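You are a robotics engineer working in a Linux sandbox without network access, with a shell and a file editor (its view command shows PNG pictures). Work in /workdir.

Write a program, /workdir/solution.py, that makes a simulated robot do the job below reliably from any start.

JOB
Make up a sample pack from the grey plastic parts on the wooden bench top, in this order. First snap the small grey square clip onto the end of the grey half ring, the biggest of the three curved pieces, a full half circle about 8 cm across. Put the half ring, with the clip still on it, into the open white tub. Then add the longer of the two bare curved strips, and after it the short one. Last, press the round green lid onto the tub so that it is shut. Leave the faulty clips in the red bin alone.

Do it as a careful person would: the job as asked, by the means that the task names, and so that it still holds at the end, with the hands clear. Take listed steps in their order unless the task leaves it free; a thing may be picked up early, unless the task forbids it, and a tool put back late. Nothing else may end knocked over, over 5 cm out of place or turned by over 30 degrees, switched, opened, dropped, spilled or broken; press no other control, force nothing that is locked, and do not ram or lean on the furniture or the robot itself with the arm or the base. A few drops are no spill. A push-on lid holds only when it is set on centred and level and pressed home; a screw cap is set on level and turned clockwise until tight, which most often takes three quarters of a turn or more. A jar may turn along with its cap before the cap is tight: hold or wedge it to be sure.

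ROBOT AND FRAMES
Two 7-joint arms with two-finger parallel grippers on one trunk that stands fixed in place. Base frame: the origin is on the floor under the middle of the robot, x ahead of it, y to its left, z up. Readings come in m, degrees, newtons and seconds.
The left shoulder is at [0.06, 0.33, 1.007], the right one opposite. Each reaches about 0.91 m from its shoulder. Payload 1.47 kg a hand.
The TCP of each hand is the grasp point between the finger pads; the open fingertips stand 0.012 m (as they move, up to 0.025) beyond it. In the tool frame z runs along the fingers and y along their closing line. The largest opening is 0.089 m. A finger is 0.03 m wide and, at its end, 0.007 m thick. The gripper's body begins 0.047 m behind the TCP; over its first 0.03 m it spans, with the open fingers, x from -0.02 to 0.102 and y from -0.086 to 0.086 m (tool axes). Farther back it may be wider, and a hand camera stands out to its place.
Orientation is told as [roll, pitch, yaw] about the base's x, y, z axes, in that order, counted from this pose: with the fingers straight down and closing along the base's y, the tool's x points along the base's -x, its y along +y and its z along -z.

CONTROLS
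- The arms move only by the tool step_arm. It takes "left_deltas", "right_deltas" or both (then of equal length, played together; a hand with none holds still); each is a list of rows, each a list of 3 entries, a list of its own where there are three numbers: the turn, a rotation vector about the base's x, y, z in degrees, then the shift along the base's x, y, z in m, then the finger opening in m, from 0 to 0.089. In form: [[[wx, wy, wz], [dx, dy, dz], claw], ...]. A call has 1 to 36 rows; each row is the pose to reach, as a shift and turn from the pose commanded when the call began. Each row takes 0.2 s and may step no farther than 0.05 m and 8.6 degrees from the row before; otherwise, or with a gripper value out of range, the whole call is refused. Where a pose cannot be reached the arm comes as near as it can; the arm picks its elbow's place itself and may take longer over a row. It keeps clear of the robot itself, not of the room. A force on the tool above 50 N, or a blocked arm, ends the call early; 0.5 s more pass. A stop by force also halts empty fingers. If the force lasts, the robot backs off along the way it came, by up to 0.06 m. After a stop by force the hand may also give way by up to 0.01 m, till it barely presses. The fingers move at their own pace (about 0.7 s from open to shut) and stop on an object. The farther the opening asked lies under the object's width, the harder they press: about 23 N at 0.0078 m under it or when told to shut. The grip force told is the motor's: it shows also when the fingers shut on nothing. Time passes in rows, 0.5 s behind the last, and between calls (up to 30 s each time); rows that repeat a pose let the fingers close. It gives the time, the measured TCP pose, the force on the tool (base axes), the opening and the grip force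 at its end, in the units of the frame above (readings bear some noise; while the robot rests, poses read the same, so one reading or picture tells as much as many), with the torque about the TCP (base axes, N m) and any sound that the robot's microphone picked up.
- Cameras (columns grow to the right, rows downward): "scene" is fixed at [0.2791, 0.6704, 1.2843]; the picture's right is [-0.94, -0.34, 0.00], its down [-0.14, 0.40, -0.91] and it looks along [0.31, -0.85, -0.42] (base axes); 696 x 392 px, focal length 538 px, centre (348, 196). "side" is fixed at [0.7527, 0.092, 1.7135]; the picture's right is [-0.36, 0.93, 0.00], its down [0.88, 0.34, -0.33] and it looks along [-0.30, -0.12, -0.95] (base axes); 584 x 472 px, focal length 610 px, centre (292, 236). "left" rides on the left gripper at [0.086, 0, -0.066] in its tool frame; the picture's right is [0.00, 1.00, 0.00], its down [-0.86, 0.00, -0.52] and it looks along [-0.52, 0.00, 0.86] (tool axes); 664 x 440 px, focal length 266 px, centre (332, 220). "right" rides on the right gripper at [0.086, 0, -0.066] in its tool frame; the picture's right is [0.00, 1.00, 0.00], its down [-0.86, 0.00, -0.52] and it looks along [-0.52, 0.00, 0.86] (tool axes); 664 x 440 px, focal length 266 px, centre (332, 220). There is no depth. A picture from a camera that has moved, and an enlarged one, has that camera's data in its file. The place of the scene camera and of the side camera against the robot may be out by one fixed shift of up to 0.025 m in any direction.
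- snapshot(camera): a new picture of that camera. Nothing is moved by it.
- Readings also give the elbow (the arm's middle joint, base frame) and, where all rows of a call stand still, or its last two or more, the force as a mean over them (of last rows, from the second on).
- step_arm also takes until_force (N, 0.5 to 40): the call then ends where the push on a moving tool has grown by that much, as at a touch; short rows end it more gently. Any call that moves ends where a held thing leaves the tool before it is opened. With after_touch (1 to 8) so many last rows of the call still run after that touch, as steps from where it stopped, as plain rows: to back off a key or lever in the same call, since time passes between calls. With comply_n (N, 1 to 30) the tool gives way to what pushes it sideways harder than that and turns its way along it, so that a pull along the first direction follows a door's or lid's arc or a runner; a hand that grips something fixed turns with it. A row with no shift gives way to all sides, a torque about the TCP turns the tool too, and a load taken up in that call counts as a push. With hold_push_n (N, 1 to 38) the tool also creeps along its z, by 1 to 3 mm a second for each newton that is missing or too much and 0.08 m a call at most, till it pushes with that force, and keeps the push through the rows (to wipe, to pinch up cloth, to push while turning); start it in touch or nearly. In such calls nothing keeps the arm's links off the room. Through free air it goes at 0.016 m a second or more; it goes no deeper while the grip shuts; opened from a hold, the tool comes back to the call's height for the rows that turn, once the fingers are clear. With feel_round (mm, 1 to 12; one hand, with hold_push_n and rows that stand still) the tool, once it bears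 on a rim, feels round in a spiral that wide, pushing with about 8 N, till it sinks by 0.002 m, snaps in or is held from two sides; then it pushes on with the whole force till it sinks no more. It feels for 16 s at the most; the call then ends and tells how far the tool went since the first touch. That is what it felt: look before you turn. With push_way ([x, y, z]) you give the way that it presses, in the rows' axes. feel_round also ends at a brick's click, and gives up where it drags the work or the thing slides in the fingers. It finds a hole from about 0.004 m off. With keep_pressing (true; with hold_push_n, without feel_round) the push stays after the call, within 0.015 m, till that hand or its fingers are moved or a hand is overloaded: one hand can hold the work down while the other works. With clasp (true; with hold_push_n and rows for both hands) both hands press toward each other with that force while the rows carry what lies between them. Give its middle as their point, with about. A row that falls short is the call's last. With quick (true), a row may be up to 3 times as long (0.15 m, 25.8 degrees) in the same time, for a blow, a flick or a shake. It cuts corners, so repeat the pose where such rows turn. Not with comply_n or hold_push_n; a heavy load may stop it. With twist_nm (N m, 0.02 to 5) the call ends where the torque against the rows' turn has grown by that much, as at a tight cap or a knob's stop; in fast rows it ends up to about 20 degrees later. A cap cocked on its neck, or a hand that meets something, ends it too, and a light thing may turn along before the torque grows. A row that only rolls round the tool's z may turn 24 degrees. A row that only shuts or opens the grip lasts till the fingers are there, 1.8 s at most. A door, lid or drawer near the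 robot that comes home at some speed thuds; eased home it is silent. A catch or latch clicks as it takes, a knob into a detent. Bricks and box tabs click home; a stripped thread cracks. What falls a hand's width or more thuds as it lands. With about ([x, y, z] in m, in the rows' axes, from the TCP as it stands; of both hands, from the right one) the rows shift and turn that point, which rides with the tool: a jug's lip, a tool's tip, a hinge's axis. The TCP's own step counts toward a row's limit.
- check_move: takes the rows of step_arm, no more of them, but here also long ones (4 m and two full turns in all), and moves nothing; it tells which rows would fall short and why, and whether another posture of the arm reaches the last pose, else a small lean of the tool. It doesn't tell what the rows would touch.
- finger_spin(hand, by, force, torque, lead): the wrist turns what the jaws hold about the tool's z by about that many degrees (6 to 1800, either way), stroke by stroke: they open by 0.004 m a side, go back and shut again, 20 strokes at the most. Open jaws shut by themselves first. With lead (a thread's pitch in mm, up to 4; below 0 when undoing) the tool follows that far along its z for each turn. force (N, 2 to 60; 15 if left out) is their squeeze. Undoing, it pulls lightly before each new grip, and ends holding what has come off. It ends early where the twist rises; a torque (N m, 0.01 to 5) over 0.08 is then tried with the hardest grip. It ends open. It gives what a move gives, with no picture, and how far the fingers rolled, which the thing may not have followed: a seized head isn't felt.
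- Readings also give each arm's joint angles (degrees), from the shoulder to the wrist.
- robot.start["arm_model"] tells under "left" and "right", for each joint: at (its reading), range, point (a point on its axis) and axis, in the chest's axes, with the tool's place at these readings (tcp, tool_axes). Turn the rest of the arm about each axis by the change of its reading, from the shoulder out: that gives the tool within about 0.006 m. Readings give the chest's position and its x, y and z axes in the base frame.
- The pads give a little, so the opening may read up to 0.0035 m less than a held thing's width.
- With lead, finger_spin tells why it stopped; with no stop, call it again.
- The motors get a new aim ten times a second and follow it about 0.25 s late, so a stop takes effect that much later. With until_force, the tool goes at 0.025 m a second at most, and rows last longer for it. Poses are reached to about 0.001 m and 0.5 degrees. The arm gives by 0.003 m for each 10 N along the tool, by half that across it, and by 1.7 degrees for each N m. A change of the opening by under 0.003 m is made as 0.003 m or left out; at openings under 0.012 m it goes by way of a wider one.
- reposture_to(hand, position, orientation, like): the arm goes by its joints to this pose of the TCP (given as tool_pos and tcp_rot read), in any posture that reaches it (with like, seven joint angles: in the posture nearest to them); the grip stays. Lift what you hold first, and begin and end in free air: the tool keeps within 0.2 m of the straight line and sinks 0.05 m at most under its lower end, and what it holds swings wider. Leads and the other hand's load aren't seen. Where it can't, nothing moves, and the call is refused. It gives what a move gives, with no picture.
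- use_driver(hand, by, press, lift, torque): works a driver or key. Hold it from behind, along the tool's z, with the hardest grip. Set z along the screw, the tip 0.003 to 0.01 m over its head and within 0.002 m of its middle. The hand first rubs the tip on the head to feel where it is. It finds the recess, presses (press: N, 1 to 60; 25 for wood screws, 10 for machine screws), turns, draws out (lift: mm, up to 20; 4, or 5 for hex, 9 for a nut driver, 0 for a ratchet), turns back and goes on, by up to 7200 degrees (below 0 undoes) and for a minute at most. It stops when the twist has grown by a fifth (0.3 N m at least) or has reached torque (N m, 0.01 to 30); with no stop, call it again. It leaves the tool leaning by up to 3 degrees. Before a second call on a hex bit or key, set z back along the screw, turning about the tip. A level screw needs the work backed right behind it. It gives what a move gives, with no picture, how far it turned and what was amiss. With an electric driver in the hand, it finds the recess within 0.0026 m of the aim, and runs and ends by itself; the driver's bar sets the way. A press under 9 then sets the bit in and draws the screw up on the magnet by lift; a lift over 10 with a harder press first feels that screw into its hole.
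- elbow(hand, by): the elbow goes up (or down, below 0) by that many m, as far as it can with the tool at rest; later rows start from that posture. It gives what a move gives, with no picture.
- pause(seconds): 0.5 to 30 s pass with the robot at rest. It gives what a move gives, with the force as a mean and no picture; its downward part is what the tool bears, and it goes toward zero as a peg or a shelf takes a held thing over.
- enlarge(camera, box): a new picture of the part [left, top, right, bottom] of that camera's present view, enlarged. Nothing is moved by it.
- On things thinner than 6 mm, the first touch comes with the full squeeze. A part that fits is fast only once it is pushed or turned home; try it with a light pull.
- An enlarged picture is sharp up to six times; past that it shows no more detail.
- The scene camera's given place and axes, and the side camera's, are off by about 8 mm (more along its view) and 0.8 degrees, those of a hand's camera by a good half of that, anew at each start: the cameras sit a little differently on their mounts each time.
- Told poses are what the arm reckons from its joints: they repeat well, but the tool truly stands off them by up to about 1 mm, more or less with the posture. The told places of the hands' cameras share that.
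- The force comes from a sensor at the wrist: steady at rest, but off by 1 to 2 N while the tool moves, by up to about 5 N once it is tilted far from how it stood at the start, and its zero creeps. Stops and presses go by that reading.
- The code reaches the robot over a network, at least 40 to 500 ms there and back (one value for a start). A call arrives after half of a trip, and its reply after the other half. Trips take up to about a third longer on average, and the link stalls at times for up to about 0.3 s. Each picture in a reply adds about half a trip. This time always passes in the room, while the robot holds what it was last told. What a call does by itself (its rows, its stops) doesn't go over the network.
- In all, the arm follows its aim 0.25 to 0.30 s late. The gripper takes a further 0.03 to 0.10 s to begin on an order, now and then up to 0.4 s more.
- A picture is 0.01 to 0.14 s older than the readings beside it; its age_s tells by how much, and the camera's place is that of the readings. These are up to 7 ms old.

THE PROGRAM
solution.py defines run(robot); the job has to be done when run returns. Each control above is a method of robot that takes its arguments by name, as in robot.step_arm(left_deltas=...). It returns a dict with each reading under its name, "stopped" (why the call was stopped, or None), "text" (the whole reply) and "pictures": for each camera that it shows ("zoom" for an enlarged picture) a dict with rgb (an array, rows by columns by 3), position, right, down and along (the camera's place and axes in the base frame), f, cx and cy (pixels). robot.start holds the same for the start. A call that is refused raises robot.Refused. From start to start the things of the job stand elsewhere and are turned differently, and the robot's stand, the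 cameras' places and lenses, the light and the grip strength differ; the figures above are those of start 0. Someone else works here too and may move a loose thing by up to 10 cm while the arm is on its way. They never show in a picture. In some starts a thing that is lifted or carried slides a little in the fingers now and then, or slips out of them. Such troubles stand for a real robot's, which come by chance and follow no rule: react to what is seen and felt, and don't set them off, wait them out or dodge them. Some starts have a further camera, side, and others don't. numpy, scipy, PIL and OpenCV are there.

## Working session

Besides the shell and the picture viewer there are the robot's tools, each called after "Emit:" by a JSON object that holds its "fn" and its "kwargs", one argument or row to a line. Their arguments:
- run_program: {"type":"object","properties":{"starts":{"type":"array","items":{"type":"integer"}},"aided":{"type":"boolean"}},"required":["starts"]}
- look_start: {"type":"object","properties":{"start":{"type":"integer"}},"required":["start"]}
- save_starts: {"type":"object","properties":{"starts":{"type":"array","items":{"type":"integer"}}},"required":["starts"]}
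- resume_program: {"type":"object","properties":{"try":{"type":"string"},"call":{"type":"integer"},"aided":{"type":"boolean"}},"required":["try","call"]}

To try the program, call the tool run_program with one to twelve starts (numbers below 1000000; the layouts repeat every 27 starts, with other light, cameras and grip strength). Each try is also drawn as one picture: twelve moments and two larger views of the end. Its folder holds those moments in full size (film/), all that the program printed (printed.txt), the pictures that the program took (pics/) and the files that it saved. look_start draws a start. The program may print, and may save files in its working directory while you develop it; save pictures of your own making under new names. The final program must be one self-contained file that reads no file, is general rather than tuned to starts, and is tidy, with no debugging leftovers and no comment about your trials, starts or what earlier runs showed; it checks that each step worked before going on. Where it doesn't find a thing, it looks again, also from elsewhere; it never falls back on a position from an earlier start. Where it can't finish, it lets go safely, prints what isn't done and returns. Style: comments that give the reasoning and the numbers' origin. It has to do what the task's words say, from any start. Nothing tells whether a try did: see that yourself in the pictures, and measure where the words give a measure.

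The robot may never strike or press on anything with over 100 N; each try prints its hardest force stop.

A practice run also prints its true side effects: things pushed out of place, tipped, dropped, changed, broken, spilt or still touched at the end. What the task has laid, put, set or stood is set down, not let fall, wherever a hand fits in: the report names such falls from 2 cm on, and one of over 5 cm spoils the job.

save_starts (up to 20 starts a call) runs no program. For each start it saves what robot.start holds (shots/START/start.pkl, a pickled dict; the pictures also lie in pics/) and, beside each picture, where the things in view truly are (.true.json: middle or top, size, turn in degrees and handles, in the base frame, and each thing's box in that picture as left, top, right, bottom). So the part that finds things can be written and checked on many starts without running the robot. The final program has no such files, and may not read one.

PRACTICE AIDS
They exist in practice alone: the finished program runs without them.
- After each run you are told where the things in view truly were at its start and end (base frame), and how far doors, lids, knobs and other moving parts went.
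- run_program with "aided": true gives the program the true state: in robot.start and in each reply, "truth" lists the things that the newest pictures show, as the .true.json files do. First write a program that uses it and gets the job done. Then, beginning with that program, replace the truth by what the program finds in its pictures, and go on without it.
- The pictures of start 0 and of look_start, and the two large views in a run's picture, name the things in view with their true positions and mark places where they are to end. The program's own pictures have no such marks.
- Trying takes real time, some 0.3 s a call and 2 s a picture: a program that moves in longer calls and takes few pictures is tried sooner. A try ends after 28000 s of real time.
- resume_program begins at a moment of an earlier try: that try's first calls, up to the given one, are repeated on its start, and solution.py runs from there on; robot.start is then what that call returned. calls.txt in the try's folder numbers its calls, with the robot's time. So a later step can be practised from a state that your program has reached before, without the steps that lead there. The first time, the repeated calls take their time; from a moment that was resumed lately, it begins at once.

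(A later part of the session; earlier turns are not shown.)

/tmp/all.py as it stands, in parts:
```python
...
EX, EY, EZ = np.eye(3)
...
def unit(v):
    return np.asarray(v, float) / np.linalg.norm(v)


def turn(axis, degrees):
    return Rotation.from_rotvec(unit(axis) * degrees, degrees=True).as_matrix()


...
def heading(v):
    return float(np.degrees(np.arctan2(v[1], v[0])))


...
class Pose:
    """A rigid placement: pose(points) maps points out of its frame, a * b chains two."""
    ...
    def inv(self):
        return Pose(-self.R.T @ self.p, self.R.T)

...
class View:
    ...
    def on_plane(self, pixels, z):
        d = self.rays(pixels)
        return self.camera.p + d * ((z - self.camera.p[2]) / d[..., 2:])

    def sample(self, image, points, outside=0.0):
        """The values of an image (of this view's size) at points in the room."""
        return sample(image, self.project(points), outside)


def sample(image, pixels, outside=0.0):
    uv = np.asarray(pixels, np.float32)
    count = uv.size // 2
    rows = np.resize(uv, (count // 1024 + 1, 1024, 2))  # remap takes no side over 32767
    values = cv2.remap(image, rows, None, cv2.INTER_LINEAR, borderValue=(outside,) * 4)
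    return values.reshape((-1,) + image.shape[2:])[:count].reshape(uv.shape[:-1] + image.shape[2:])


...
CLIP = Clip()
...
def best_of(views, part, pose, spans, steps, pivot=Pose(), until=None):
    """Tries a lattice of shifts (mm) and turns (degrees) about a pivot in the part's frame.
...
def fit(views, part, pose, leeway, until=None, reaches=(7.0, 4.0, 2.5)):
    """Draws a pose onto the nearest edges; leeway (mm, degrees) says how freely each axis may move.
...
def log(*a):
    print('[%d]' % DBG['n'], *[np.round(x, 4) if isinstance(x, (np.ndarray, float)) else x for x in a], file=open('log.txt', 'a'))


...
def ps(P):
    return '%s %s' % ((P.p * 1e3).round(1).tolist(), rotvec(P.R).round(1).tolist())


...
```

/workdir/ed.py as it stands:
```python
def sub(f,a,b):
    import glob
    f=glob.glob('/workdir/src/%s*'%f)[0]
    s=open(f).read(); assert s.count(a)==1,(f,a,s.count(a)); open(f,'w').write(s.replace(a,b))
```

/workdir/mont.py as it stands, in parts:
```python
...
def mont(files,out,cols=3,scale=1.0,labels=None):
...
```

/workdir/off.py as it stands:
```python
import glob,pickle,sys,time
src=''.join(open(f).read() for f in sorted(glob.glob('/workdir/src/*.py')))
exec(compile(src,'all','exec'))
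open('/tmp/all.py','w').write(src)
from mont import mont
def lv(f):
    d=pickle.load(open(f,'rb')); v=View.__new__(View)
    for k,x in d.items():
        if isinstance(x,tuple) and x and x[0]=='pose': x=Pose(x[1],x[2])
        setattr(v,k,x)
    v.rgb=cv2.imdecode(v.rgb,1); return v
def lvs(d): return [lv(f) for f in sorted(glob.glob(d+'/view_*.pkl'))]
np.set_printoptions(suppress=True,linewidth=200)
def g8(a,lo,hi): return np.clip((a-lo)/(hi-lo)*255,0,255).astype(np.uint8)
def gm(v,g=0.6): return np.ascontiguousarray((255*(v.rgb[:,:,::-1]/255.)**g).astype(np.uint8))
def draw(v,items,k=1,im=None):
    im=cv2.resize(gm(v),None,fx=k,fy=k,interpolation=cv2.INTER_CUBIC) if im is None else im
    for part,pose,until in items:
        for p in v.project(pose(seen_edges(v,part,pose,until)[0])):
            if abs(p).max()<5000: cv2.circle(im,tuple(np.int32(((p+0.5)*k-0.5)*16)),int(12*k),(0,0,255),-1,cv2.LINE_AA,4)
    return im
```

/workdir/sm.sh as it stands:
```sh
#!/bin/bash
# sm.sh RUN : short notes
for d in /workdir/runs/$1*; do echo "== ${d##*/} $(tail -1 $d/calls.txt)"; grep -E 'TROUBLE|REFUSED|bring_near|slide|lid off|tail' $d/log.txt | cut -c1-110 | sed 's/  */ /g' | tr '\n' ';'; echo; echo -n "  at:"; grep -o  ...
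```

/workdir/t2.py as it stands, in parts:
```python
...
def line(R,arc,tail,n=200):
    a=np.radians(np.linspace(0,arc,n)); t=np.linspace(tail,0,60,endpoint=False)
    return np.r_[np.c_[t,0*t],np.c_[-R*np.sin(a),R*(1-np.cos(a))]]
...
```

```bash
cd /workdir && ./sm.sh 027 | cut -c1-420; for s in 146 157; do echo; echo $s; grep -E 'find tub|spot|carry' runs/027_start$s/log.txt | cut -c1-130 | head -8; done
```

```text
== 027_start132 217 431.5 s step_arm
[89] tail 1.0 [1.3, 2.4, 1.6] [-0.1, 0.7, 0.1];[189] lid off 0.8548 [ -0.907 -1.723 -88.1149] [-0.4804 -0.7378 0.0013];[203] slide covered tub right 0.0073162913 [ 0.6212 -0.0696 0.8191] [ 0.8739 -0.2611 0.8191];
  at: 2.4 2.9 8.7 11.3 11.1 11.8 11.8 12.1 12.  heard: #98  snap #202  snap
== 027_start133 214 385.4 s step_arm
[84] tail 1.0 [0.2, 0.7, 0.7] [-0.2, 1.1, 0.2];[185] lid off 0.9595 [ -0.5508 -0.7823 -89.6046] [ 0.574 -0.5612 0.047 ];[200] slide covered tub right 0.0073162913 [ 0.6032 -0.0928 0.8191] [ 0.6927 -0.3685 0.819 ];
  at: -0.5 -0.4 2.5 2.8 9.4 11.1 12.2 12.3 12.2  heard: #98  snap #199  snap
== 027_start134 210 417.2 s step_arm
[80] tail 1.0 [0.4, -1.5, -0.2] [0.3, -0.3, -0.0];[179] lid off 0.8718 [-1.23250e+00 -7.32000e-02 -9.09715e+01] [-1.3489 -0.6245 0.055 ];[195] slide covered tub right 0.008000001 [ 0.619 -0.0934 0.8191] [ 0.7432 -0.1959 0.819 ];
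  at: 3.1 2.2 10.4 11.2 11.7 12.1 12.1 12.2 12.3  heard: #91  snap #194  snap
== 027_start137 205 454.2 s step_arm
[82] tail 1.0 [-0.0, 0.3, 2.6] [0.0, 1.7, 0.1];[175] lid off 0.925 [ -0.9307 1.0283 -89.9589] [-0.2011 0.1866 0.0557];[191] slide covered tub right 0.004316289 [ 0.6253 -0.0877 0.8196] [ 0.9233 -0.203 0.8197];
  at: 2.6 3.3 10.5 12. 11.7  heard: #90  snap #190  snap
== 027_start145 250 518.9 s step_arm
[73] bring_near clip right 0.017 0.0199;[118] tail 1.0 [0.0, 1.3, 1.3] [-0.2, -1.3, 0.0];[222] lid off 0.8056 [ -0.2596 -2.005 -89.5721] [ 0.7952 -1.0926 0.0772];[237] slide covered tub left 0.0 [0.5832 0.1168 0.8195] [ 0.6017 -0.1185 0.8195];
  at: 2.5 3.4 10.5 11. 11. 11.3 11.6 11.5 11.5 11.5 11.5 11.7  heard: #130  snap #236  snap
== 027_start146 225 475.4 s step_arm
[77] tail 1.0 [2.0, 0.6, 1.1] [0.4, 1.3, 0.1];[182] lid off 0.7105 [ -0.3869 -2.927 -89.6251] [ 0.6309 -1.034 0.0931];[197] slide covered tub left 0.012 [0.5821 0.1166 0.8186] [ 0.644 -0.033 0.8186];[209] slide covered tub right 0.0226 [ 0.6429 -0.0327 0.8186] [ 0.7367 -0.2753 0.8187];
  at: -0.6 -0.1 3.6 3.2 10.4 11.1 11.9 12. 11.6  heard: #91  snap #196  snap
== 027_start153 213 423.3 s step_arm
[84] tail 1.0 [-1.7, -0.1, 1.2] [0.3, -0.8, 0.1];[184] lid off 0.9155 [ 5.54000e-02 -1.45870e+00 -8.91737e+01] [ 0.3642 -1.4052 0.0473];[199] slide covered tub right 0.0073162913 [ 0.6204 -0.0713 0.8197] [ 0.684 -0.2496 0.8197];
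  at: -0.1 0. 3.9 3.4 10.2 12.1 11.8 11.9  heard: #97  snap #198  snap
== 027_start154 209 450.8 s step_arm
[79] tail 1.0 [0.7, 0.3, 2.9] [-0.2, 1.4, 0.3];[181] lid off 0.8056 [ -0.1873 -1.8337 -89.665 ] [ 0.086 -1.2592 0.0467];[195] slide covered tub right 0.0073162913 [ 0.6206 -0.0693 0.8191] [ 0.7837 -0.2134 0.8191];
  at: 2.4 3.1 9.8 11.1 11.1 11.9 11.8 11.6 11.4  heard: #90  snap #194  snap
== 027_start155 208 415.2 s step_arm
[80] tail 0.9643 [0.7, -0.6, 1.5] [0.1, 1.5, -0.1];[179] lid off 0.9091 [ -1.0772 1.2549 -89.1242] [-0.1252 0.5503 0.0529];[194] slide covered tub right 0.0055441894 [ 0.6442 -0.0295 0.8193] [ 0.8744 -0.1877 0.8194];
  at: -0.5 3.3 2.4 10.3 13.3 13.9 14.1 13.9  heard: #91  snap #193  snap
== 027_start156 215 398.1 s step_arm
[84] tail 1.0 [2.2, 0.5, 0.8] [-0.1, 1.0, 0.2];[186] lid off 0.9595 [ -0.6617 2.5524 -88.4507] [0.1901 1.433 0.0243];[201] slide covered tub right 0.0073162913 [ 0.6035 -0.0895 0.8191] [ 0.6736 -0.3305 0.8192];
  at: 3.2 3.3 9.3 11.2 11.6 11.8 11.7  heard: #94  snap #200  snap
== 027_start157 210 376.8 s step_arm
[82] tail 1.0 [2.9, 0.5, 2.8] [0.1, 1.0, -0.0];[181] lid off 0.9688 [ -0.9957 1.5062 -88.4825] [ 0.0834 0.9963 -0.0016];[196] slide covered tub left 0.009181395 [ 0.6242 -0.0518 0.8191] [ 0.6634 -0.2113 0.8191];
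  at: 3.4 3.2 10.7 11.1 12.1 11.9  heard: #91  snap #195  snap
== 027_start158 220 433.6 s step_arm
[85] tail 1.0 [0.4, -0.1, 0.6] [-0.0, -0.5, -0.0];[191] lid off 0.9474 [ -0.4618 0.8549 -89.5773] [ 0.5181 -0.3187 0.0372];[206] slide covered tub right 0.0073162913 [ 0.6231 -0.0477 0.8195] [ 0.7272 -0.2096 0.8195];
  at: -0.6 -0.4 -0.4 2.6 2.2 10.4 11.5 11.5 11.9 12. 11.9 12. 11.4 11.5  heard: #101  snap #205  snap

146
[36] find tub 0.9492 [823.7, -231.9, 818.7] [0.0, 0.0, 0.0]
[105] find tub 0.8608 [736.7, -275.6, 818.7] [0.0, 0.0, 0.0]
[108] find tub 0.945 [736.7, -275.3, 818.7] [0.0, 0.0, 0.0]
[108] spot -0.0053 [0.581  0.114  0.8186] 0.0059 -0.0016
[108] carry right 0.012 [ 0.686  -0.012   0.8186] 0.015 35.3483
[125] find tub 0.8865 [581.0, 114.3, 818.7] [-0.0, 0.0, -0.0]
[141] find tub 0.6633 [580.4, 116.0, 818.6] [-0.0, -0.0, 0.0]
[159] find tub 0.704 [582.0, 117.7, 818.6] [-0.0, -0.0, 0.0]

157
[36] find tub 0.9649 [691.4, -150.1, 819.2] [-0.0, 0.0, 0.0]
[104] find tub 0.939 [663.9, -211.4, 819.2] [0.0, -0.0, 0.0]
[107] find tub 0.9504 [663.4, -211.3, 819.1] [0.0, -0.0, -0.0]
[107] spot 0.0069 [ 0.623  -0.054   0.8192] 0.018 0.009181395
[107] carry right 0.012 [ 0.644  -0.096   0.8192] 0.015 35.3483
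[123] find tub 0.9448 [620.8, -55.6, 819.2] [-0.0, -0.0, -0.0]
[139] find tub 0.9452 [620.7, -55.4, 819.2] [-0.0, -0.0, 0.0]
[158] find tub 0.8275 [624.1, -53.8, 819.2] [0.0, -0.0, -0.0]
```

```bash
cd /workdir && for r in 024 025 027; do grep -h '\] clip ' runs/${r}_*/log.txt; done | tr -d '[]' | awk '{printf "%s/%.2f/%.0f ", $3, $4/$5, $8*1000} END{print ""}'; echo; for d in runs/026_*; do echo $d; grep -hE '\] clip |truth grey clip|DROP' $d/log.txt | cut -c1-140 | head -14; done; for r in 024 025 027; do grep -h 'in hand ' runs/${r}_*/log.txt; done | grep -v lid | awk '{$1="";print}' | tr -d '[],' | awk '{n=NF; a=$(n-5);b=$(n-4);c=$(n-3);d=$(n-2);e=$(n-1);f=$n; if (a*a+b*b+c*c>6 || d*d+e*e+f*f>16) print}'
```

```text
1.0/0.18/174 1.0/0.72/174 0.8511/0.56/90 1.0/1.10/173 0.9894/1.10/91 1.0/0.37/184 1.0/1.02/182 1.0/1.07/100 1.0/0.20/188 1.0/0.63/187 1.0/1.10/187 0.9787/1.11/104 1.0/0.19/185 1.0/0.57/184 1.0/1.06/184 1.0/1.06/101 1.0/0.35/183 1.0/1.05/183 0.9787/1.07/100 1.0/0.27/187 1.0/0.60/187 1.0/1.01/186 1.0/1.02/103 1.0/0.27/179 1.0/0.46/208 1.0/0.53/179 1.0/0.30/208 1.0/0.96/179 0.9681/0.93/95 1.0/0.23/191 1.0/0.59/188 1.0/1.03/189 1.0/1.06/106 1.0/0.22/183 1.0/0.61/181 1.0/1.01/183 0.9681/1.05/99 1.0/0.24/179 1.0/1.07/179 1.0/1.06/96 1.0/0.36/178 1.0/0.55/208 1.0/0.87/177 0.9894/0.87/94 1.0/0.27/188 1.0/0.56/187 1.0/1.04/187 0.9894/1.12/105 1.0/0.33/189 0.9043/0.52/186 1.0/0.99/187 0.9787/1.01/104 1.0/0.20/184 1.0/1.08/183 0.9894/1.05/100 1.0/0.23/181 1.0/1.07/180 1.0/1.10/97 1.0/0.41/182 1.0/1.14/180 0.9894/1.17/98 1.0/0.39/184 0.9043/1.00/183 0.9894/1.02/101 1.0/0.34/188 1.0/1.07/185 0.9894/1.06/103 1.0/0.29/181 0.9362/0.60/180 0.9468/1.05/180 1.0/1.05/98 1.0/0.30/188 0.9149/1.07/188 1.0/1.09/105 1.0/0.25/182 1.0/0.64/182 1.0/1.01/182 0.9787/1.05/98 1.0/0.51/184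 0.9737/1.01/183 0.8936/1.04/100 1.0/0.35/184 1.0/0.59/184 1.0/0.99/184 1.0/1.00/100 1.0/0.39/189 1.0/0.59/219 1.0/0.95/188 0.9681/0.95/105 1.0/0.33/194 1.0/1.02/194 1.0/1.04/110 1.0/0.17/189 1.0/0.56/189 1.0/1.07/188 0.9894/1.13/106 1.0/0.37/178 1.0/1.02/177 1.0/1.03/94 1.0/0.32/180 1.0/1.10/179 1.0/1.14/97 1.0/0.28/186 1.0/0.67/184 1.0/1.06/184 0.9787/1.08/101 1.0/0.38/192 1.0/0.58/192 1.0/1.06/191 0.9787/1.06/108 1.0/0.40/186 1.0/0.61/186 1.0/1.08/185 0.9894/1.11/103 

runs/026_start126
[36] truth grey clip [0.63, 0.003, 0.822] 180.0 90 [0.82, 0.824]
[52] clip 1.0 0.14026882 0.4421 [-0.0071  0.0716  0.1817]
[56] clip 1.0 0.4574213 0.4432 [0.0678 0.0013 0.1808]
[60] clip 0.9894 0.4210197 0.4055 [0.0667 0.0008 0.0989]
[66] DROP clip [629.2, -7.6, 939.1] [-127.2, -127.2, -0.1]
[89] truth grey clip [0.608, 0.0, 0.822] 14.0 90 [0.82, 0.824]
[95] clip 0.6711 0.43662992 0.4246 [0.0101 0.0702 0.1817]
[99] clip 0.7632 0.49406862 0.4615 [0.0652 0.0007 0.1811]
[103] clip 0.4474 -0.06385634 0.3871 [-0.0077 -0.0708  0.0976]
[128] truth grey clip [0.608, 0.0, 0.822] 14.0 90 [0.82, 0.824]
[134] clip 0.6447 0.43497753 0.4226 [0.0112 0.0702 0.1821]
[138] clip 0.7632 0.5033611 0.468 [0.066  0.0011 0.1814]
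[142] clip 0.4474 -0.06845035 0.387 [-0.0078 -0.0726  0.0966]
[168] truth grey clip [0.608, 0.0, 0.822] 14.0 90 [0.82, 0.824]
runs/026_start127
[37] truth grey clip [0.63, 0.003, 0.822] 180.0 90 [0.82, 0.824]
[43] clip 1.0 0.13123058 0.4343 [-0.0046 -0.0705  0.1784]
[47] clip 1.0 0.23957443 0.4472 [0.066  0.0027 0.1783]
[52] clip 1.0 0.4741442 0.4318 [0.067  0.0027 0.1764]
[56] clip 1.0 0.43567395 0.3923 [0.0646 0.0029 0.0952]
[62] DROP clip [629.2, -8.1, 939.4] [127.5, 127.1, 0.0]
[85] truth grey clip [0.63, 0.012, 0.822] 178.0 90 [0.82, 0.824]
[91] clip 1.0 0.053559333 0.4346 [-0.013   0.0716  0.1785]
[95] clip 1.0 0.44649473 0.4346 [0.066  0.0037 0.1773]
[99] clip 1.0 0.41145042 0.4008 [0.0659 0.0042 0.095 ]
[150] DROP half ring+ [574.2, 28.5, 914.0] [111.6, -75.8, 4.1]
[176] truth grey clip [0.457, 0.007, 0.828] 19.0 87 [0.82, 0.835]
[228] DROP long strip [624.4, -65.8, 939.8] [179.6, 0.3, 0.0]
[268] truth grey clip [0.599, -0.098, 0.832] 12.0 87 [0.824, 0.839]
runs/026_start128
[36] truth grey clip [0.63, 0.003, 0.822] 180.0 90 [0.82, 0.824]
[42] clip 1.0 0.10589485 0.4046 [-0.0088 -0.074   0.186 ]
[46] clip 1.0 0.28233376 0.4245 [ 0.0713 -0.0012  0.1856]
[51] clip 0.9468 0.46554643 0.4076 [ 0.075  -0.0004  0.1849]
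[55] clip 0.9894 0.420446 0.3679 [ 0.0705 -0.0004  0.1022]
[71] DROP half ring [637.3, 202.6, 938.4] [83.5, -159.4, -0.3]
[74] DROP clip [706.9, -221.2, 938.6] [-127.0, -127.5, 0.1]
[97] truth grey clip [0.649, -0.165, 0.822] -113.0 90 [0.82, 0.824]
[102] clip 0.6184 0.38398102 0.406 [0.0625 0.0298 0.1859]
[106] clip 0.7128 0.03213055 0.404 [ 0.072  -0.0009  0.1023]
[112] clip 0.7632 0.46646112 0.4295 [ 0.0697 -0.0011  0.1858]
[116] clip 0.5 -0.051473398 0.3682 [-0.0069  0.0774  0.101 ]
[122] clip 0.4605 0.2674192 0.427 [-0.0047  0.0775  0.185 ]
[146] truth grey clip [0.649, -0.165, 0.822] -113.0 90 [0.82, 0.824]
runs/026_start129
[38] truth grey clip [0.63, -0.047, 0.822] 180.0 90 [0.82, 0.824]
[54] clip 1.0 0.1114529 0.4356 [-0.009   0.0695  0.1774]
[58] clip 1.0 0.46540698 0.4376 [6.640e-02 1.000e-04 1.763e-01]
[62] clip 0.9894 0.41827968 0.3914 [0.0653 0.0019 0.0936]
[78] DROP half ring [636.1, 150.7, 939.1] [-83.2, 159.5, -0.3]
[108] truth grey clip [0.644, -0.222, 0.822] 0.0 90 [0.82, 0.824]
[129] clip 1.0 0.08429925 0.439 [-0.0103  0.0723  0.1769]
[133] clip 1.0 0.3639595 0.4336 [0.0649 0.0016 0.1764]
[137] clip 0.8617 0.2292662 0.396 [0.0666 0.0026 0.0927]
[143] clip 1.0 0.46172622 0.4539 [0.0654 0.0015 0.1767]
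[147] clip 0.9894 0.44937587 0.4436 [0.066  0.0014 0.0926]
[167] DROP clip [707.1, -221.8, 938.7] [-127.1, -127.3, 0.3]
[197] truth grey clip [0.712, -0.213, 0.822] -57.0 90 [0.82, 0.824]
[203] clip 0.7105 0.37542742 0.432 [ 0.053  -0.0374  0.1764]
runs/026_start130
[37] truth grey clip [0.63, 0.003, 0.822] 180.0 90 [0.82, 0.824]
[43] clip 1.0 0.07756505 0.4369 [-0.0118  0.072   0.1806]
[47] clip 1.0 0.46428582 0.4272 [0.0693 0.0048 0.1804]
[51] clip 0.9894 0.44018903 0.3919 [0.068  0.0049 0.0973]
[66] DROP half ring [636.5, 201.5, 939.3] [-82.9, 159.6, 0.5]
[95] truth grey clip [0.644, -0.264, 0.822] -180.0 90 [0.82, 0.824]
[118] clip 1.0 0.050975196 0.4318 [-0.0128  0.0762  0.1805]
[122] clip 1.0 0.3889268 0.4243 [0.069  0.0052 0.1805]
[126] clip 1.0 0.3521372 0.3946 [0.0681 0.0047 0.0976]
[152] DROP clip [619.7, 1.3, 926.4] [36.6, 149.9, 59.7]
[200] truth grey clip [0.756, 0.057, 0.822] 102.0 90 [0.82, 0.824]
[228] truth grey clip [0.756, 0.057, 0.822] 102.0 90 [0.82, 0.824]
[256] truth grey clip [0.756, 0.057, 0.822] 102.0 90 [0.82, 0.824]
[262] clip 0.6184 0.38342962 0.4002 [0.0027 0.0068 0.2203]
runs/026_start131
[38] truth grey clip [0.63, 0.003, 0.822] 180.0 90 [0.82, 0.824]
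[44] clip 1.0 0.09317909 0.4321 [-0.0055 -0.0751  0.1817]
[48] clip 0.8723 0.25945216 0.4496 [0.0731 0.0018 0.1794]
[53] clip 1.0 0.4559086 0.4385 [0.0716 0.0004 0.1802]
[57] clip 1.0 0.42420977 0.3967 [ 0.0711 -0.0004  0.0978]
[63] DROP clip [629.4, -7.8, 939.5] [127.5, 127.1, 0.0]
[86] truth grey clip [0.696, 0.003, 0.822] 131.0 90 [0.82, 0.824]
[101] clip 1.0 0.21415341 0.4605 [-1.800e-03  2.000e-04  2.074e-01]
[117] clip 0.9362 0.44098663 0.449 [0.0753 0.0017 0.1801]
[121] clip 0.9894 0.3841453 0.4006 [ 0.0712 -0.0005  0.0976]
[137] DROP half ring [637.1, 203.0, 939.8] [-83.0, 159.3, 0.3]
[165] truth grey clip [0.623, -0.264, 0.822] 135.0 90 [0.82, 0.824]
[216] clip 1.0 0.4050808 0.4372 [ 0.0489 -0.0549  0.1804]
[220] clip 0.9468 0.31138983 0.3744 [ 0.0701 -0.0009  0.097 ]
 in hand half ring 0.9773 2.4 -0.1 -0.5 -0.5 0.7 5.5
 in hand half ring 1.0 5.3 0.3 -0.9 -0.5 -0.8 9.3
 in hand half ring 0.9318 2.9 0.3 -1.6 -1.5 -2.2 5.9
 in hand half ring 0.9318 -1.5 0.2 -2.1 -1.7 -1.5 -1.7
 in hand half ring 1.0 6.2 1.0 -1.5 -1.0 -1.4 11.1
```

```bash
cd /workdir && cat mont.py; cat > t20.py <<'E'
from off import *
ims=[]
for f in ['026_start126/view_060','026_start126/view_095','026_start126/view_099','026_start126/view_103']:
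    v=lv('runs/%s.pkl'%f); im=gm(v); h,w=im.shape[:2]
    print(f,im.shape,v.f)
    ims.append(im)
cv2.imwrite('/tmp/m.png',np.vstack([np.hstack(ims[:2]),np.hstack(ims[2:])]))
E
python3 t20.py
```

```text
import sys,cv2,numpy as np
def mont(files,out,cols=3,scale=1.0,labels=None):
    ims=[cv2.imread(f) if isinstance(f,str) else f for f in files]
    ims=[cv2.resize(i,None,fx=scale,fy=scale,interpolation=cv2.INTER_AREA if scale<1 else cv2.INTER_CUBIC) for i in ims]
    h=max(i.shape[0] for i in ims);w=max(i.shape[1] for i in ims)
    rows=(len(ims)+cols-1)//cols
    M=np.zeros((rows*h,cols*w,3),np.uint8)
    for k,i in enumerate(ims):
        if i.ndim==2: i=cv2.cvtColor(i,cv2.COLOR_GRAY2BGR)
        i=i.copy()
        l=labels[k] if labels else (files[k].split('/')[-1] if isinstance(files[k],str) else str(k))
        cv2.putText(i,str(l),(3,14),0,0.45,(0,255,255),1)
        M[k//cols*h:k//cols*h+i.shape[0],k%cols*w:k%cols*w+i.shape[1]]=i
    cv2.imwrite(out,M)
if __name__=='__main__':
    mont(sys.argv[4:],sys.argv[1],int(sys.argv[2]),float(sys.argv[3]))
026_start126/view_060 (440, 664, 3) 1604.4
026_start126/view_095 (440, 664, 3) 1582.7
026_start126/view_099 (440, 664, 3) 1604.4
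026_start126/view_103 (440, 664, 3) 1592.3
```

View /tmp/m.png

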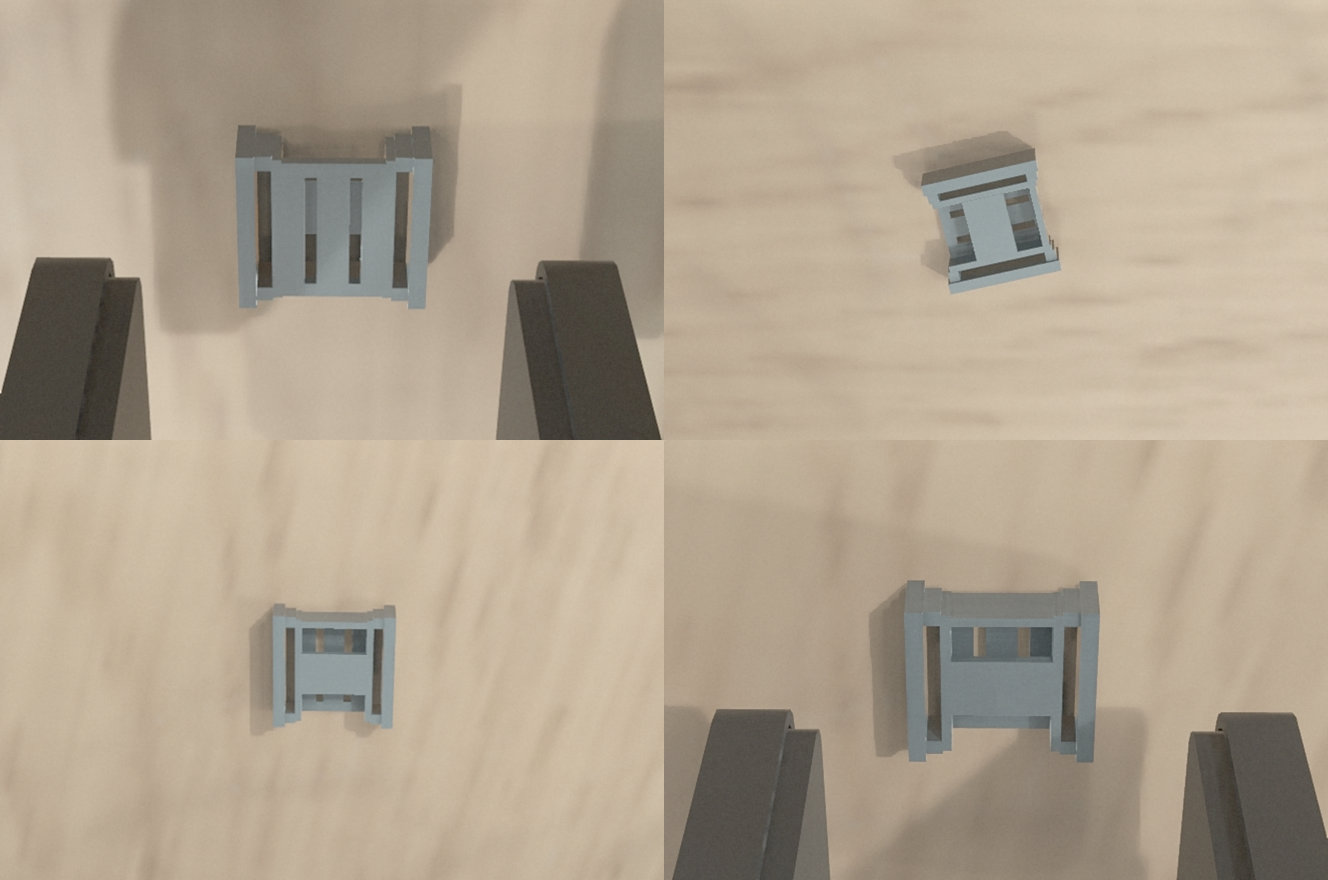

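```bash
cd /workdir && grep -n 'find clip\|touch' runs/026_start126/log.txt | head -8; cat > t21.py <<'E'
from off import *
class Sym(Clip):
    L=[((-1.0, 7.26, -2.19), (-13.1, 7.26, -2.19), 8),((-2.23, 4.62, -1.73), (-11.67, 4.62, -1.73), 8),((-1.0, 6.09, -2.19), (-13.1, 6.09, -2.19), 8),
       ((-14.11, 6.14, 2.19), (-14.11, 7.1, 2.19), 3),((0, 6.14, -2.19), (0, 7.1, -2.19), 3),((-14.11, 6.14, -2.19), (-14.11, 7.1, -2.19), 3)]
    def edges(self, eye, until=None):
        lines=self.L
        points = np.concatenate([np.linspace(a, b, n) for a, b, n in lines]) / 1000.0
        along = np.concatenate([np.tile(unit(np.subtract(b, a)), (n, 1)) for a, b, n in lines])
        return np.concatenate([points, points * (1, -1, 1)]), np.concatenate([along, along])
S=Sym()
vs=[lv('runs/026_start126/view_%03d.pkl'%n) for n in (95,99,103)]
out=[]
for v in vs:
    c=v.on_plane([[ (328,220),(335,228),(338,232)][vs.index(v)]],0.8192+0.003)[0]
    c[2]=0.8192+0.0022
    best_=None
    p=Pose(c,turn(EZ,14)@turn(EX,180))*Pose(-CLIP.middle)
    if p.inv()(vs[1].camera.p)[0]>0: p=p*Pose(CLIP.middle,turn(EZ,180))*Pose(-CLIP.middle)
    p=best_of([v],S,p,(2,2,0,0,0,4),(.2,.2,1,1,1,1),Pose(CLIP.middle))
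    p,sh=fit([v],S,p,[2,2,.5,.3,.3,2]); print(ps(p),sh,p.inv()(v.camera.p))
    g=np.stack(np.meshgrid(np.arange(-9,9,0.04),np.arange(2,-16,-0.04)),-1)[...,::-1]
    P=np.dstack([g,np.full(g.shape[:2],-1.73)])/1000
    im=v.sample(gm(v),p(P))
    for k in range(-8,9,2): cv2.line(im,(int((k+9)*25),0),(int((k+9)*25),8),(0,0,255),1)
    for k in range(0,-15,-1): cv2.line(im,(0,int((2-k)*25)),(14 if k%2==0 else 7,int((2-k)*25)),(0,0,255),1)
    out.append(im)
    gr=cv2.cvtColor(im,cv2.COLOR_BGR2GRAY).astype(float)
    pr=gr[:,200:250].mean(1); d=np.abs(np.gradient(pr)); print(' x edges',[(round(2-i*.04,2),round(d[i],1)) for i in range(1,len(d)-1) if d[i]>1.2 and d[i]>=d[i-1] and d[i]>d[i+1]])
    for a,b in ((90,120),(190,240),(300,330)):
        pr=gr[a:b].mean(0); d=np.abs(np.gradient(pr)); print(' y edges',round(2-a*.04,1),[float(round(-9+i*.04,2)) for i in range(20,len(d)-1) if d[i]>2.5 and d[i]>=d[i-1] and d[i]>d[i+1]])
cv2.imwrite('/tmp/m.png',np.hstack(out))
E
python3 t21.py | sed 's/np.float64//g'
```

```text
16:[20] touch [np.float64(0.8193), np.float64(0.8187)]
25:[36] find clip 0.9921 [636.0, 2.0, 821.2] [0.0, 0.0, 0.0]
45:[51] find clip 0.9936 [638.0, 3.0, 821.2] [0.0, 0.0, 0.0]
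48:[55] find clip 0.9952 [638.4, 3.5, 821.2] [0.0, 0.0, 0.0]
70:[89] find clip 0.979 [614.0, -1.0, 821.2] [0.0, 0.0, 0.0]
82:[94] find clip 0.994 [614.0, -1.0, 821.2] [0.0, 0.0, 0.0]
85:[98] find clip 0.9937 [613.3, -1.8, 821.2] [0.0, 0.0, 0.0]
104:[128] find clip 0.9732 [614.0, -1.0, 821.2] [0.0, 0.0, 0.0]
[614.1, 0.6, 821.5] [-178.6, -22.2, 0.1] 0.3484848484848485 [ 0.06324014  0.0164336  -0.18152489]
 x edges [(1.6, (4.0)), (0.12, (11.0)), (-1.28, (14.3)), (-2.24, (15.0)), (-2.92, (1.8)), (-3.08, (1.7)), (-11.56, (15.5)), (-11.8, (1.5)), (-12.68, (1.3)), (-12.96, (14.9)), (-14.36, (5.7))]
 y edges -1.6 [-7.44, -6.16, 4.64, 5.92]
 y edges -5.6 [-5.32, -3.6, 1.48, 4.64]
 y edges -10.0 [-7.0, -3.64, 1.48, 4.64, 5.48, 5.8, 6.04]
[614.2, 0.7, 821.4] [178.4, 23.1, -0.1] 0.3484848484848485 [-0.00720601  0.07221761 -0.18078011]
 x edges [(0.28, (6.4)), (-1.28, (11.2)), (-2.32, (11.5)), (-11.6, (15.2)), (-11.84, (2.2)), (-12.68, (11.2)), (-14.2, (6.3))]
 y edges -1.6 [-7.44, -6.12, 4.68, 6.04, 7.12]
 y edges -5.6 [-5.84, -3.6, 1.48, 1.72, 3.84, 4.68, 5.44, 6.64]
 y edges -10.0 [-5.92, -3.72, 1.36, 4.6, 5.32, 6.68]
[614.4, -0.4, 822.3] [-178.4, -22.2, 0.2] 0.48484848484848486 [-0.0067275   0.07093381 -0.0978136 ]
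 x edges [(0.08, (7.5)), (-1.28, (4.4)), (-1.52, (14.6)), (-2.52, (14.1)), (-11.64, (18.9)), (-11.8, (2.2)), (-12.0, (1.5)), (-12.24, (1.2)), (-12.6, (12.5)), (-12.84, (2.1)), (-14.2, (15.2))]
 y edges -1.6 [-7.2, -5.92, 4.72, 8.04]
 y edges -5.6 [-4.68, 1.52, 4.68, 5.36, 7.64]
 y edges -10.0 [-4.76, -3.52, 1.44, 2.0, 4.68, 5.4, 7.68]
```

View /tmp/m.png

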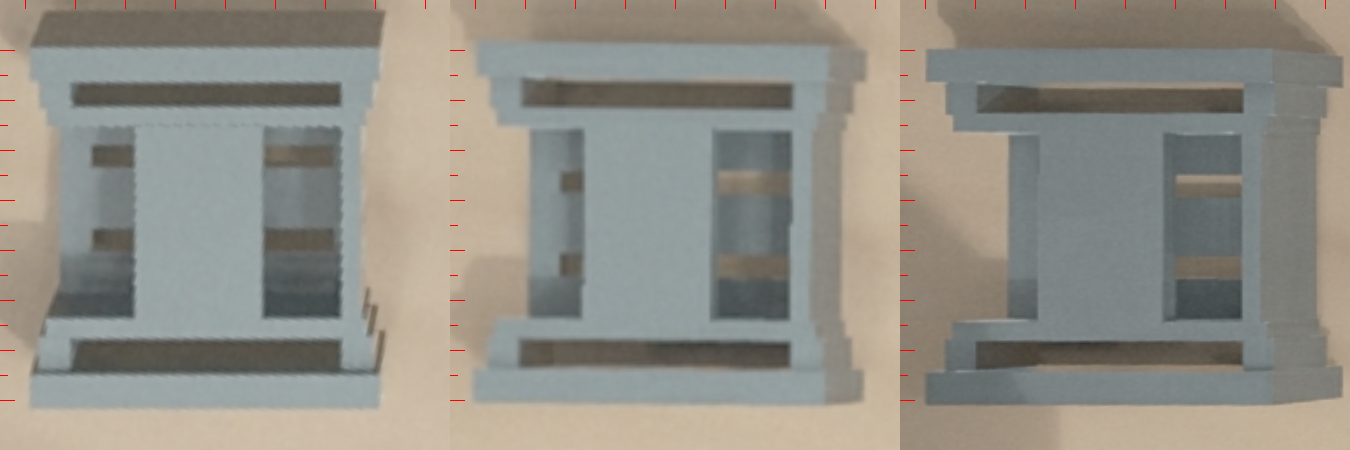

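```bash
cd /workdir && cp -r src src_027 && cat > e30.py <<'E'
from ed import sub
sub('30','''
    def edges(self, eye, until=None):
        lines = self.LINES if eye[0] > 0.4 * eye[2] and abs(eye[1]) < 0.25 * eye[0] else self.TOP
''','''    # A fall can leave it upside down, which shows the bar that is its floor, and a window behind.
    UNDER = [((-1.0, 7.26, -2.19), (-13.1, 7.26, -2.19), 6), ((-2.23, 4.62, -1.73), (-11.67, 4.62, -1.73), 8),
             ((-1.0, 3.92, -1.73), (-3.5, 3.92, -1.73), 3), ((-9.5, 3.92, -1.73), (-11.9, 3.92, -1.73), 3),
             *[((x, 0.5, -1.73), (x, 3.4, -1.73), 5) for x in (-3.95, -9.05, -12.25)]]

    def edges(self, eye, until=None):
        in_front = eye[0] > 0.4 * eye[2] and abs(eye[1]) < 0.25 * eye[0]
        lines = self.UNDER if eye[2] < 0.0 else self.LINES if in_front else self.TOP
''')
E
python3 e30.py; cat > t22.py <<'E'
from off import *
import re
mid=Pose(CLIP.middle)
def test(v,c):
    p=Pose(c,turn(EX,180))*Pose(-CLIP.middle)
    t=time.time()
    p=best_of([v],CLIP,p,(3,3,0,0,0,180),(.33,.33,1,1,1,3),mid)
    p,sh=fit([v],CLIP,p,[2,2,.5,.5,.5,3]); return p,sh,time.time()-t
ims=[]
for run in ['026_start126','026_start128','026_start129','026_start130','027_start132','027_start133']:
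    c=None
    for l in open('runs/%s/log.txt'%run):
        m=re.match(r'\[(\d+)\] find clip \S+ \[(.*?)\]',l)
        if m: c=np.array(eval(m[2]))/1000+CLIP.middle
        m=re.match(r'\[(\d+)\] clip (\S+)',l)
        if m:
            v=lv('runs/%s/view_%03d.pkl'%(run,int(m[1]))); p,sh,t=test(v,c)
            print(run[-3:],m[1],m[2],'->',round(sh,2),round(heading(p.R[:,0])),end=' | ')
            if float(m[2])<0.8: ims.append(draw(v,[(CLIP,p,None)])[100:340,210:450])
    print()
mont(ims[:15],'/tmp/m.png',5)
E
python3 t22.py
```

```text
126 52 1.0 -> 0.54 -90 | 126 56 1.0 -> 0.39 0 | 126 60 0.9894 -> 0.51 90 | 126 95 0.6711 -> 1.0 104 | 126 99 0.7632 -> 0.94 104 | 126 103 0.4474 -> 0.9 104 | 126 134 0.6447 -> 1.0 104 | 126 138 0.7632 -> 0.96 104 | 126 142 0.4474 -> 0.91 104 | 126 174 0.6579 -> 0.97 -76 | 126 178 0.7632 -> 0.99 104 | 126 182 0.4342 -> 0.89 104 | 126 213 0.6447 -> 1.0 104 | 126 217 0.7632 -> 1.0 104 | 126 221 0.4211 -> 0.91 104 | 126 253 0.6447 -> 0.99 104 | 126 257 0.7632 -> 0.96 104 | 126 261 0.4474 -> 0.93 104 | 126 292 0.6447 -> 1.0 104 | 126 296 0.7632 -> 1.0 104 | 126 300 0.4737 -> 0.91 104 | 
128 42 1.0 -> 0.57 -90 | 128 46 1.0 -> 0.54 90 | 128 51 0.9468 -> 0.36 2 | 128 55 0.9894 -> 0.51 90 | 128 102 0.6184 -> 1.0 -23 | 128 106 0.7128 -> 0.91 -23 | 128 112 0.7632 -> 1.0 -23 | 128 116 0.5 -> 0.89 -23 | 128 122 0.4605 -> 1.0 -23 | 128 152 0.6316 -> 1.0 -23 | 128 156 0.6809 -> 0.91 -23 | 128 162 0.7632 -> 0.99 -23 | 128 166 0.4737 -> 0.9 -23 | 128 196 0.6316 -> 1.0 -23 | 128 200 0.6702 -> 0.91 -23 | 128 206 0.7632 -> 1.0 -23 | 128 210 0.5263 -> 0.9 -23 | 128 216 0.5526 -> 1.0 -23 | 128 220 0.7632 -> 1.0 -23 | 128 224 0.6489 -> 0.87 -23 | 128 230 0.7632 -> 0.99 -23 | 128 234 0.4605 -> 0.94 -23 | 128 264 0.6316 -> 1.0 -23 | 128 268 0.6809 -> 0.9 -23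 | 128 274 0.7632 -> 1.0 -23 | 128 278 0.5132 -> 0.89 -23 | 128 284 0.5395 -> 1.0 -23 | 128 288 0.7632 -> 0.94 -23 | 128 292 0.6915 -> 0.93 -23 | 128 298 0.7632 -> 0.99 -23 | 128 302 0.5395 -> 0.9 -23 | 128 308 0.5526 -> 1.0 -23 | 128 312 0.7632 -> 0.96 -23 | 128 316 0.6915 -> 0.89 -23 | 128 348 0.6447 -> 1.0 -23 | 128 352 0.6809 -> 0.94 -23 | 128 358 0.7632 -> 1.0 -23 | 128 362 0.5 -> 0.93 -23 | 128 368 0.5 -> 1.0 -23 | 128 372 0.7632 -> 1.0 -23 | 128 376 0.6915 -> 0.87 -23 | 128 382 0.7632 -> 1.0 -23 | 128 386 0.4079 -> 0.91 -23 | 128 415 0.6579 -> 1.0 -23 | 128 419 0.6809 -> 0.91 -23 | 128 425 0.7632 -> 0.97 -23 | 128 429 0.3947 -> 0.89 -23 | 
129 54 1.0 -> 0.6 -90 | 129 58 1.0 -> 0.27 1 | 129 62 0.9894 -> 0.53 -90 | 129 129 1.0 -> 0.44 0 | 129 133 1.0 -> 0.54 -90 | 129 137 0.8617 -> 0.51 90 | 129 143 1.0 -> 0.53 90 | 129 147 0.9894 -> 0.53 -90 | 129 203 0.7105 -> 1.0 33 | 129 207 0.6489 -> 0.84 33 | 129 213 0.7368 -> 0.81 33 | 129 217 0.4868 -> 0.91 32 | 129 248 0.7237 -> 1.0 33 | 129 252 0.617 -> 0.89 33 | 129 258 0.7632 -> 0.99 33 | 129 262 0.3421 -> 0.96 32 | 129 294 0.7237 -> 1.0 33 | 129 298 0.6383 -> 0.87 33 | 129 304 0.7632 -> 0.91 33 | 129 308 0.3816 -> 0.91 32 | 129 339 0.5263 -> 1.0 33 | 129 343 0.6596 -> 0.87 33 | 129 349 0.7632 -> 0.81 33 | 129 353 0.4342 -> 0.96 33 | 129 385 0.7368 -> 1.0 33 | 129 389 0.5957 -> 0.84 33 | 129 395 0.7632 -> 0.81 33 | 129 399 0.5106 -> 0.93 32 | 129 405 0.8158 -> 0.96 33 | 129 409 0.6596 -> 0.83 33 | 129 415 0.7632 -> 0.91 33 | 129 419 0.5213 -> 0.77 33 | 129 425 0.8158 -> 0.99 33 | 129 429 0.6489 -> 0.87 33 | 129 435 0.7632 -> 0.8 33 | 129 439 0.5213 -> 0.87 32 | 129 445 0.8158 -> 0.96 33 | 129 449 0.6277 -> 0.89 33 | 
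130 43 1.0 -> 0.66 -90 | 130 47 1.0 -> 0.41 0 | 130 51 0.9894 -> 0.54 90 | 130 118 1.0 -> 0.56 -90 | 130 122 1.0 -> 0.39 0 | 130 126 1.0 -> 0.54 91 | 130 262 0.6184 -> 0.4 104 | 130 297 0.9868 -> 0.47 12 | 130 329 0.9605 -> 0.57 13 | 
132 53 1.0 -> 0.59 -90 | 132 57 0.9149 -> 0.3 0 | 132 61 1.0 -> 0.57 -90 | 
133 42 1.0 -> 0.56 -90 | 133 46 1.0 -> 0.51 90 | 133 51 1.0 -> 0.33 0 | 133 55 0.9787 -> 0.51 90 | 
```

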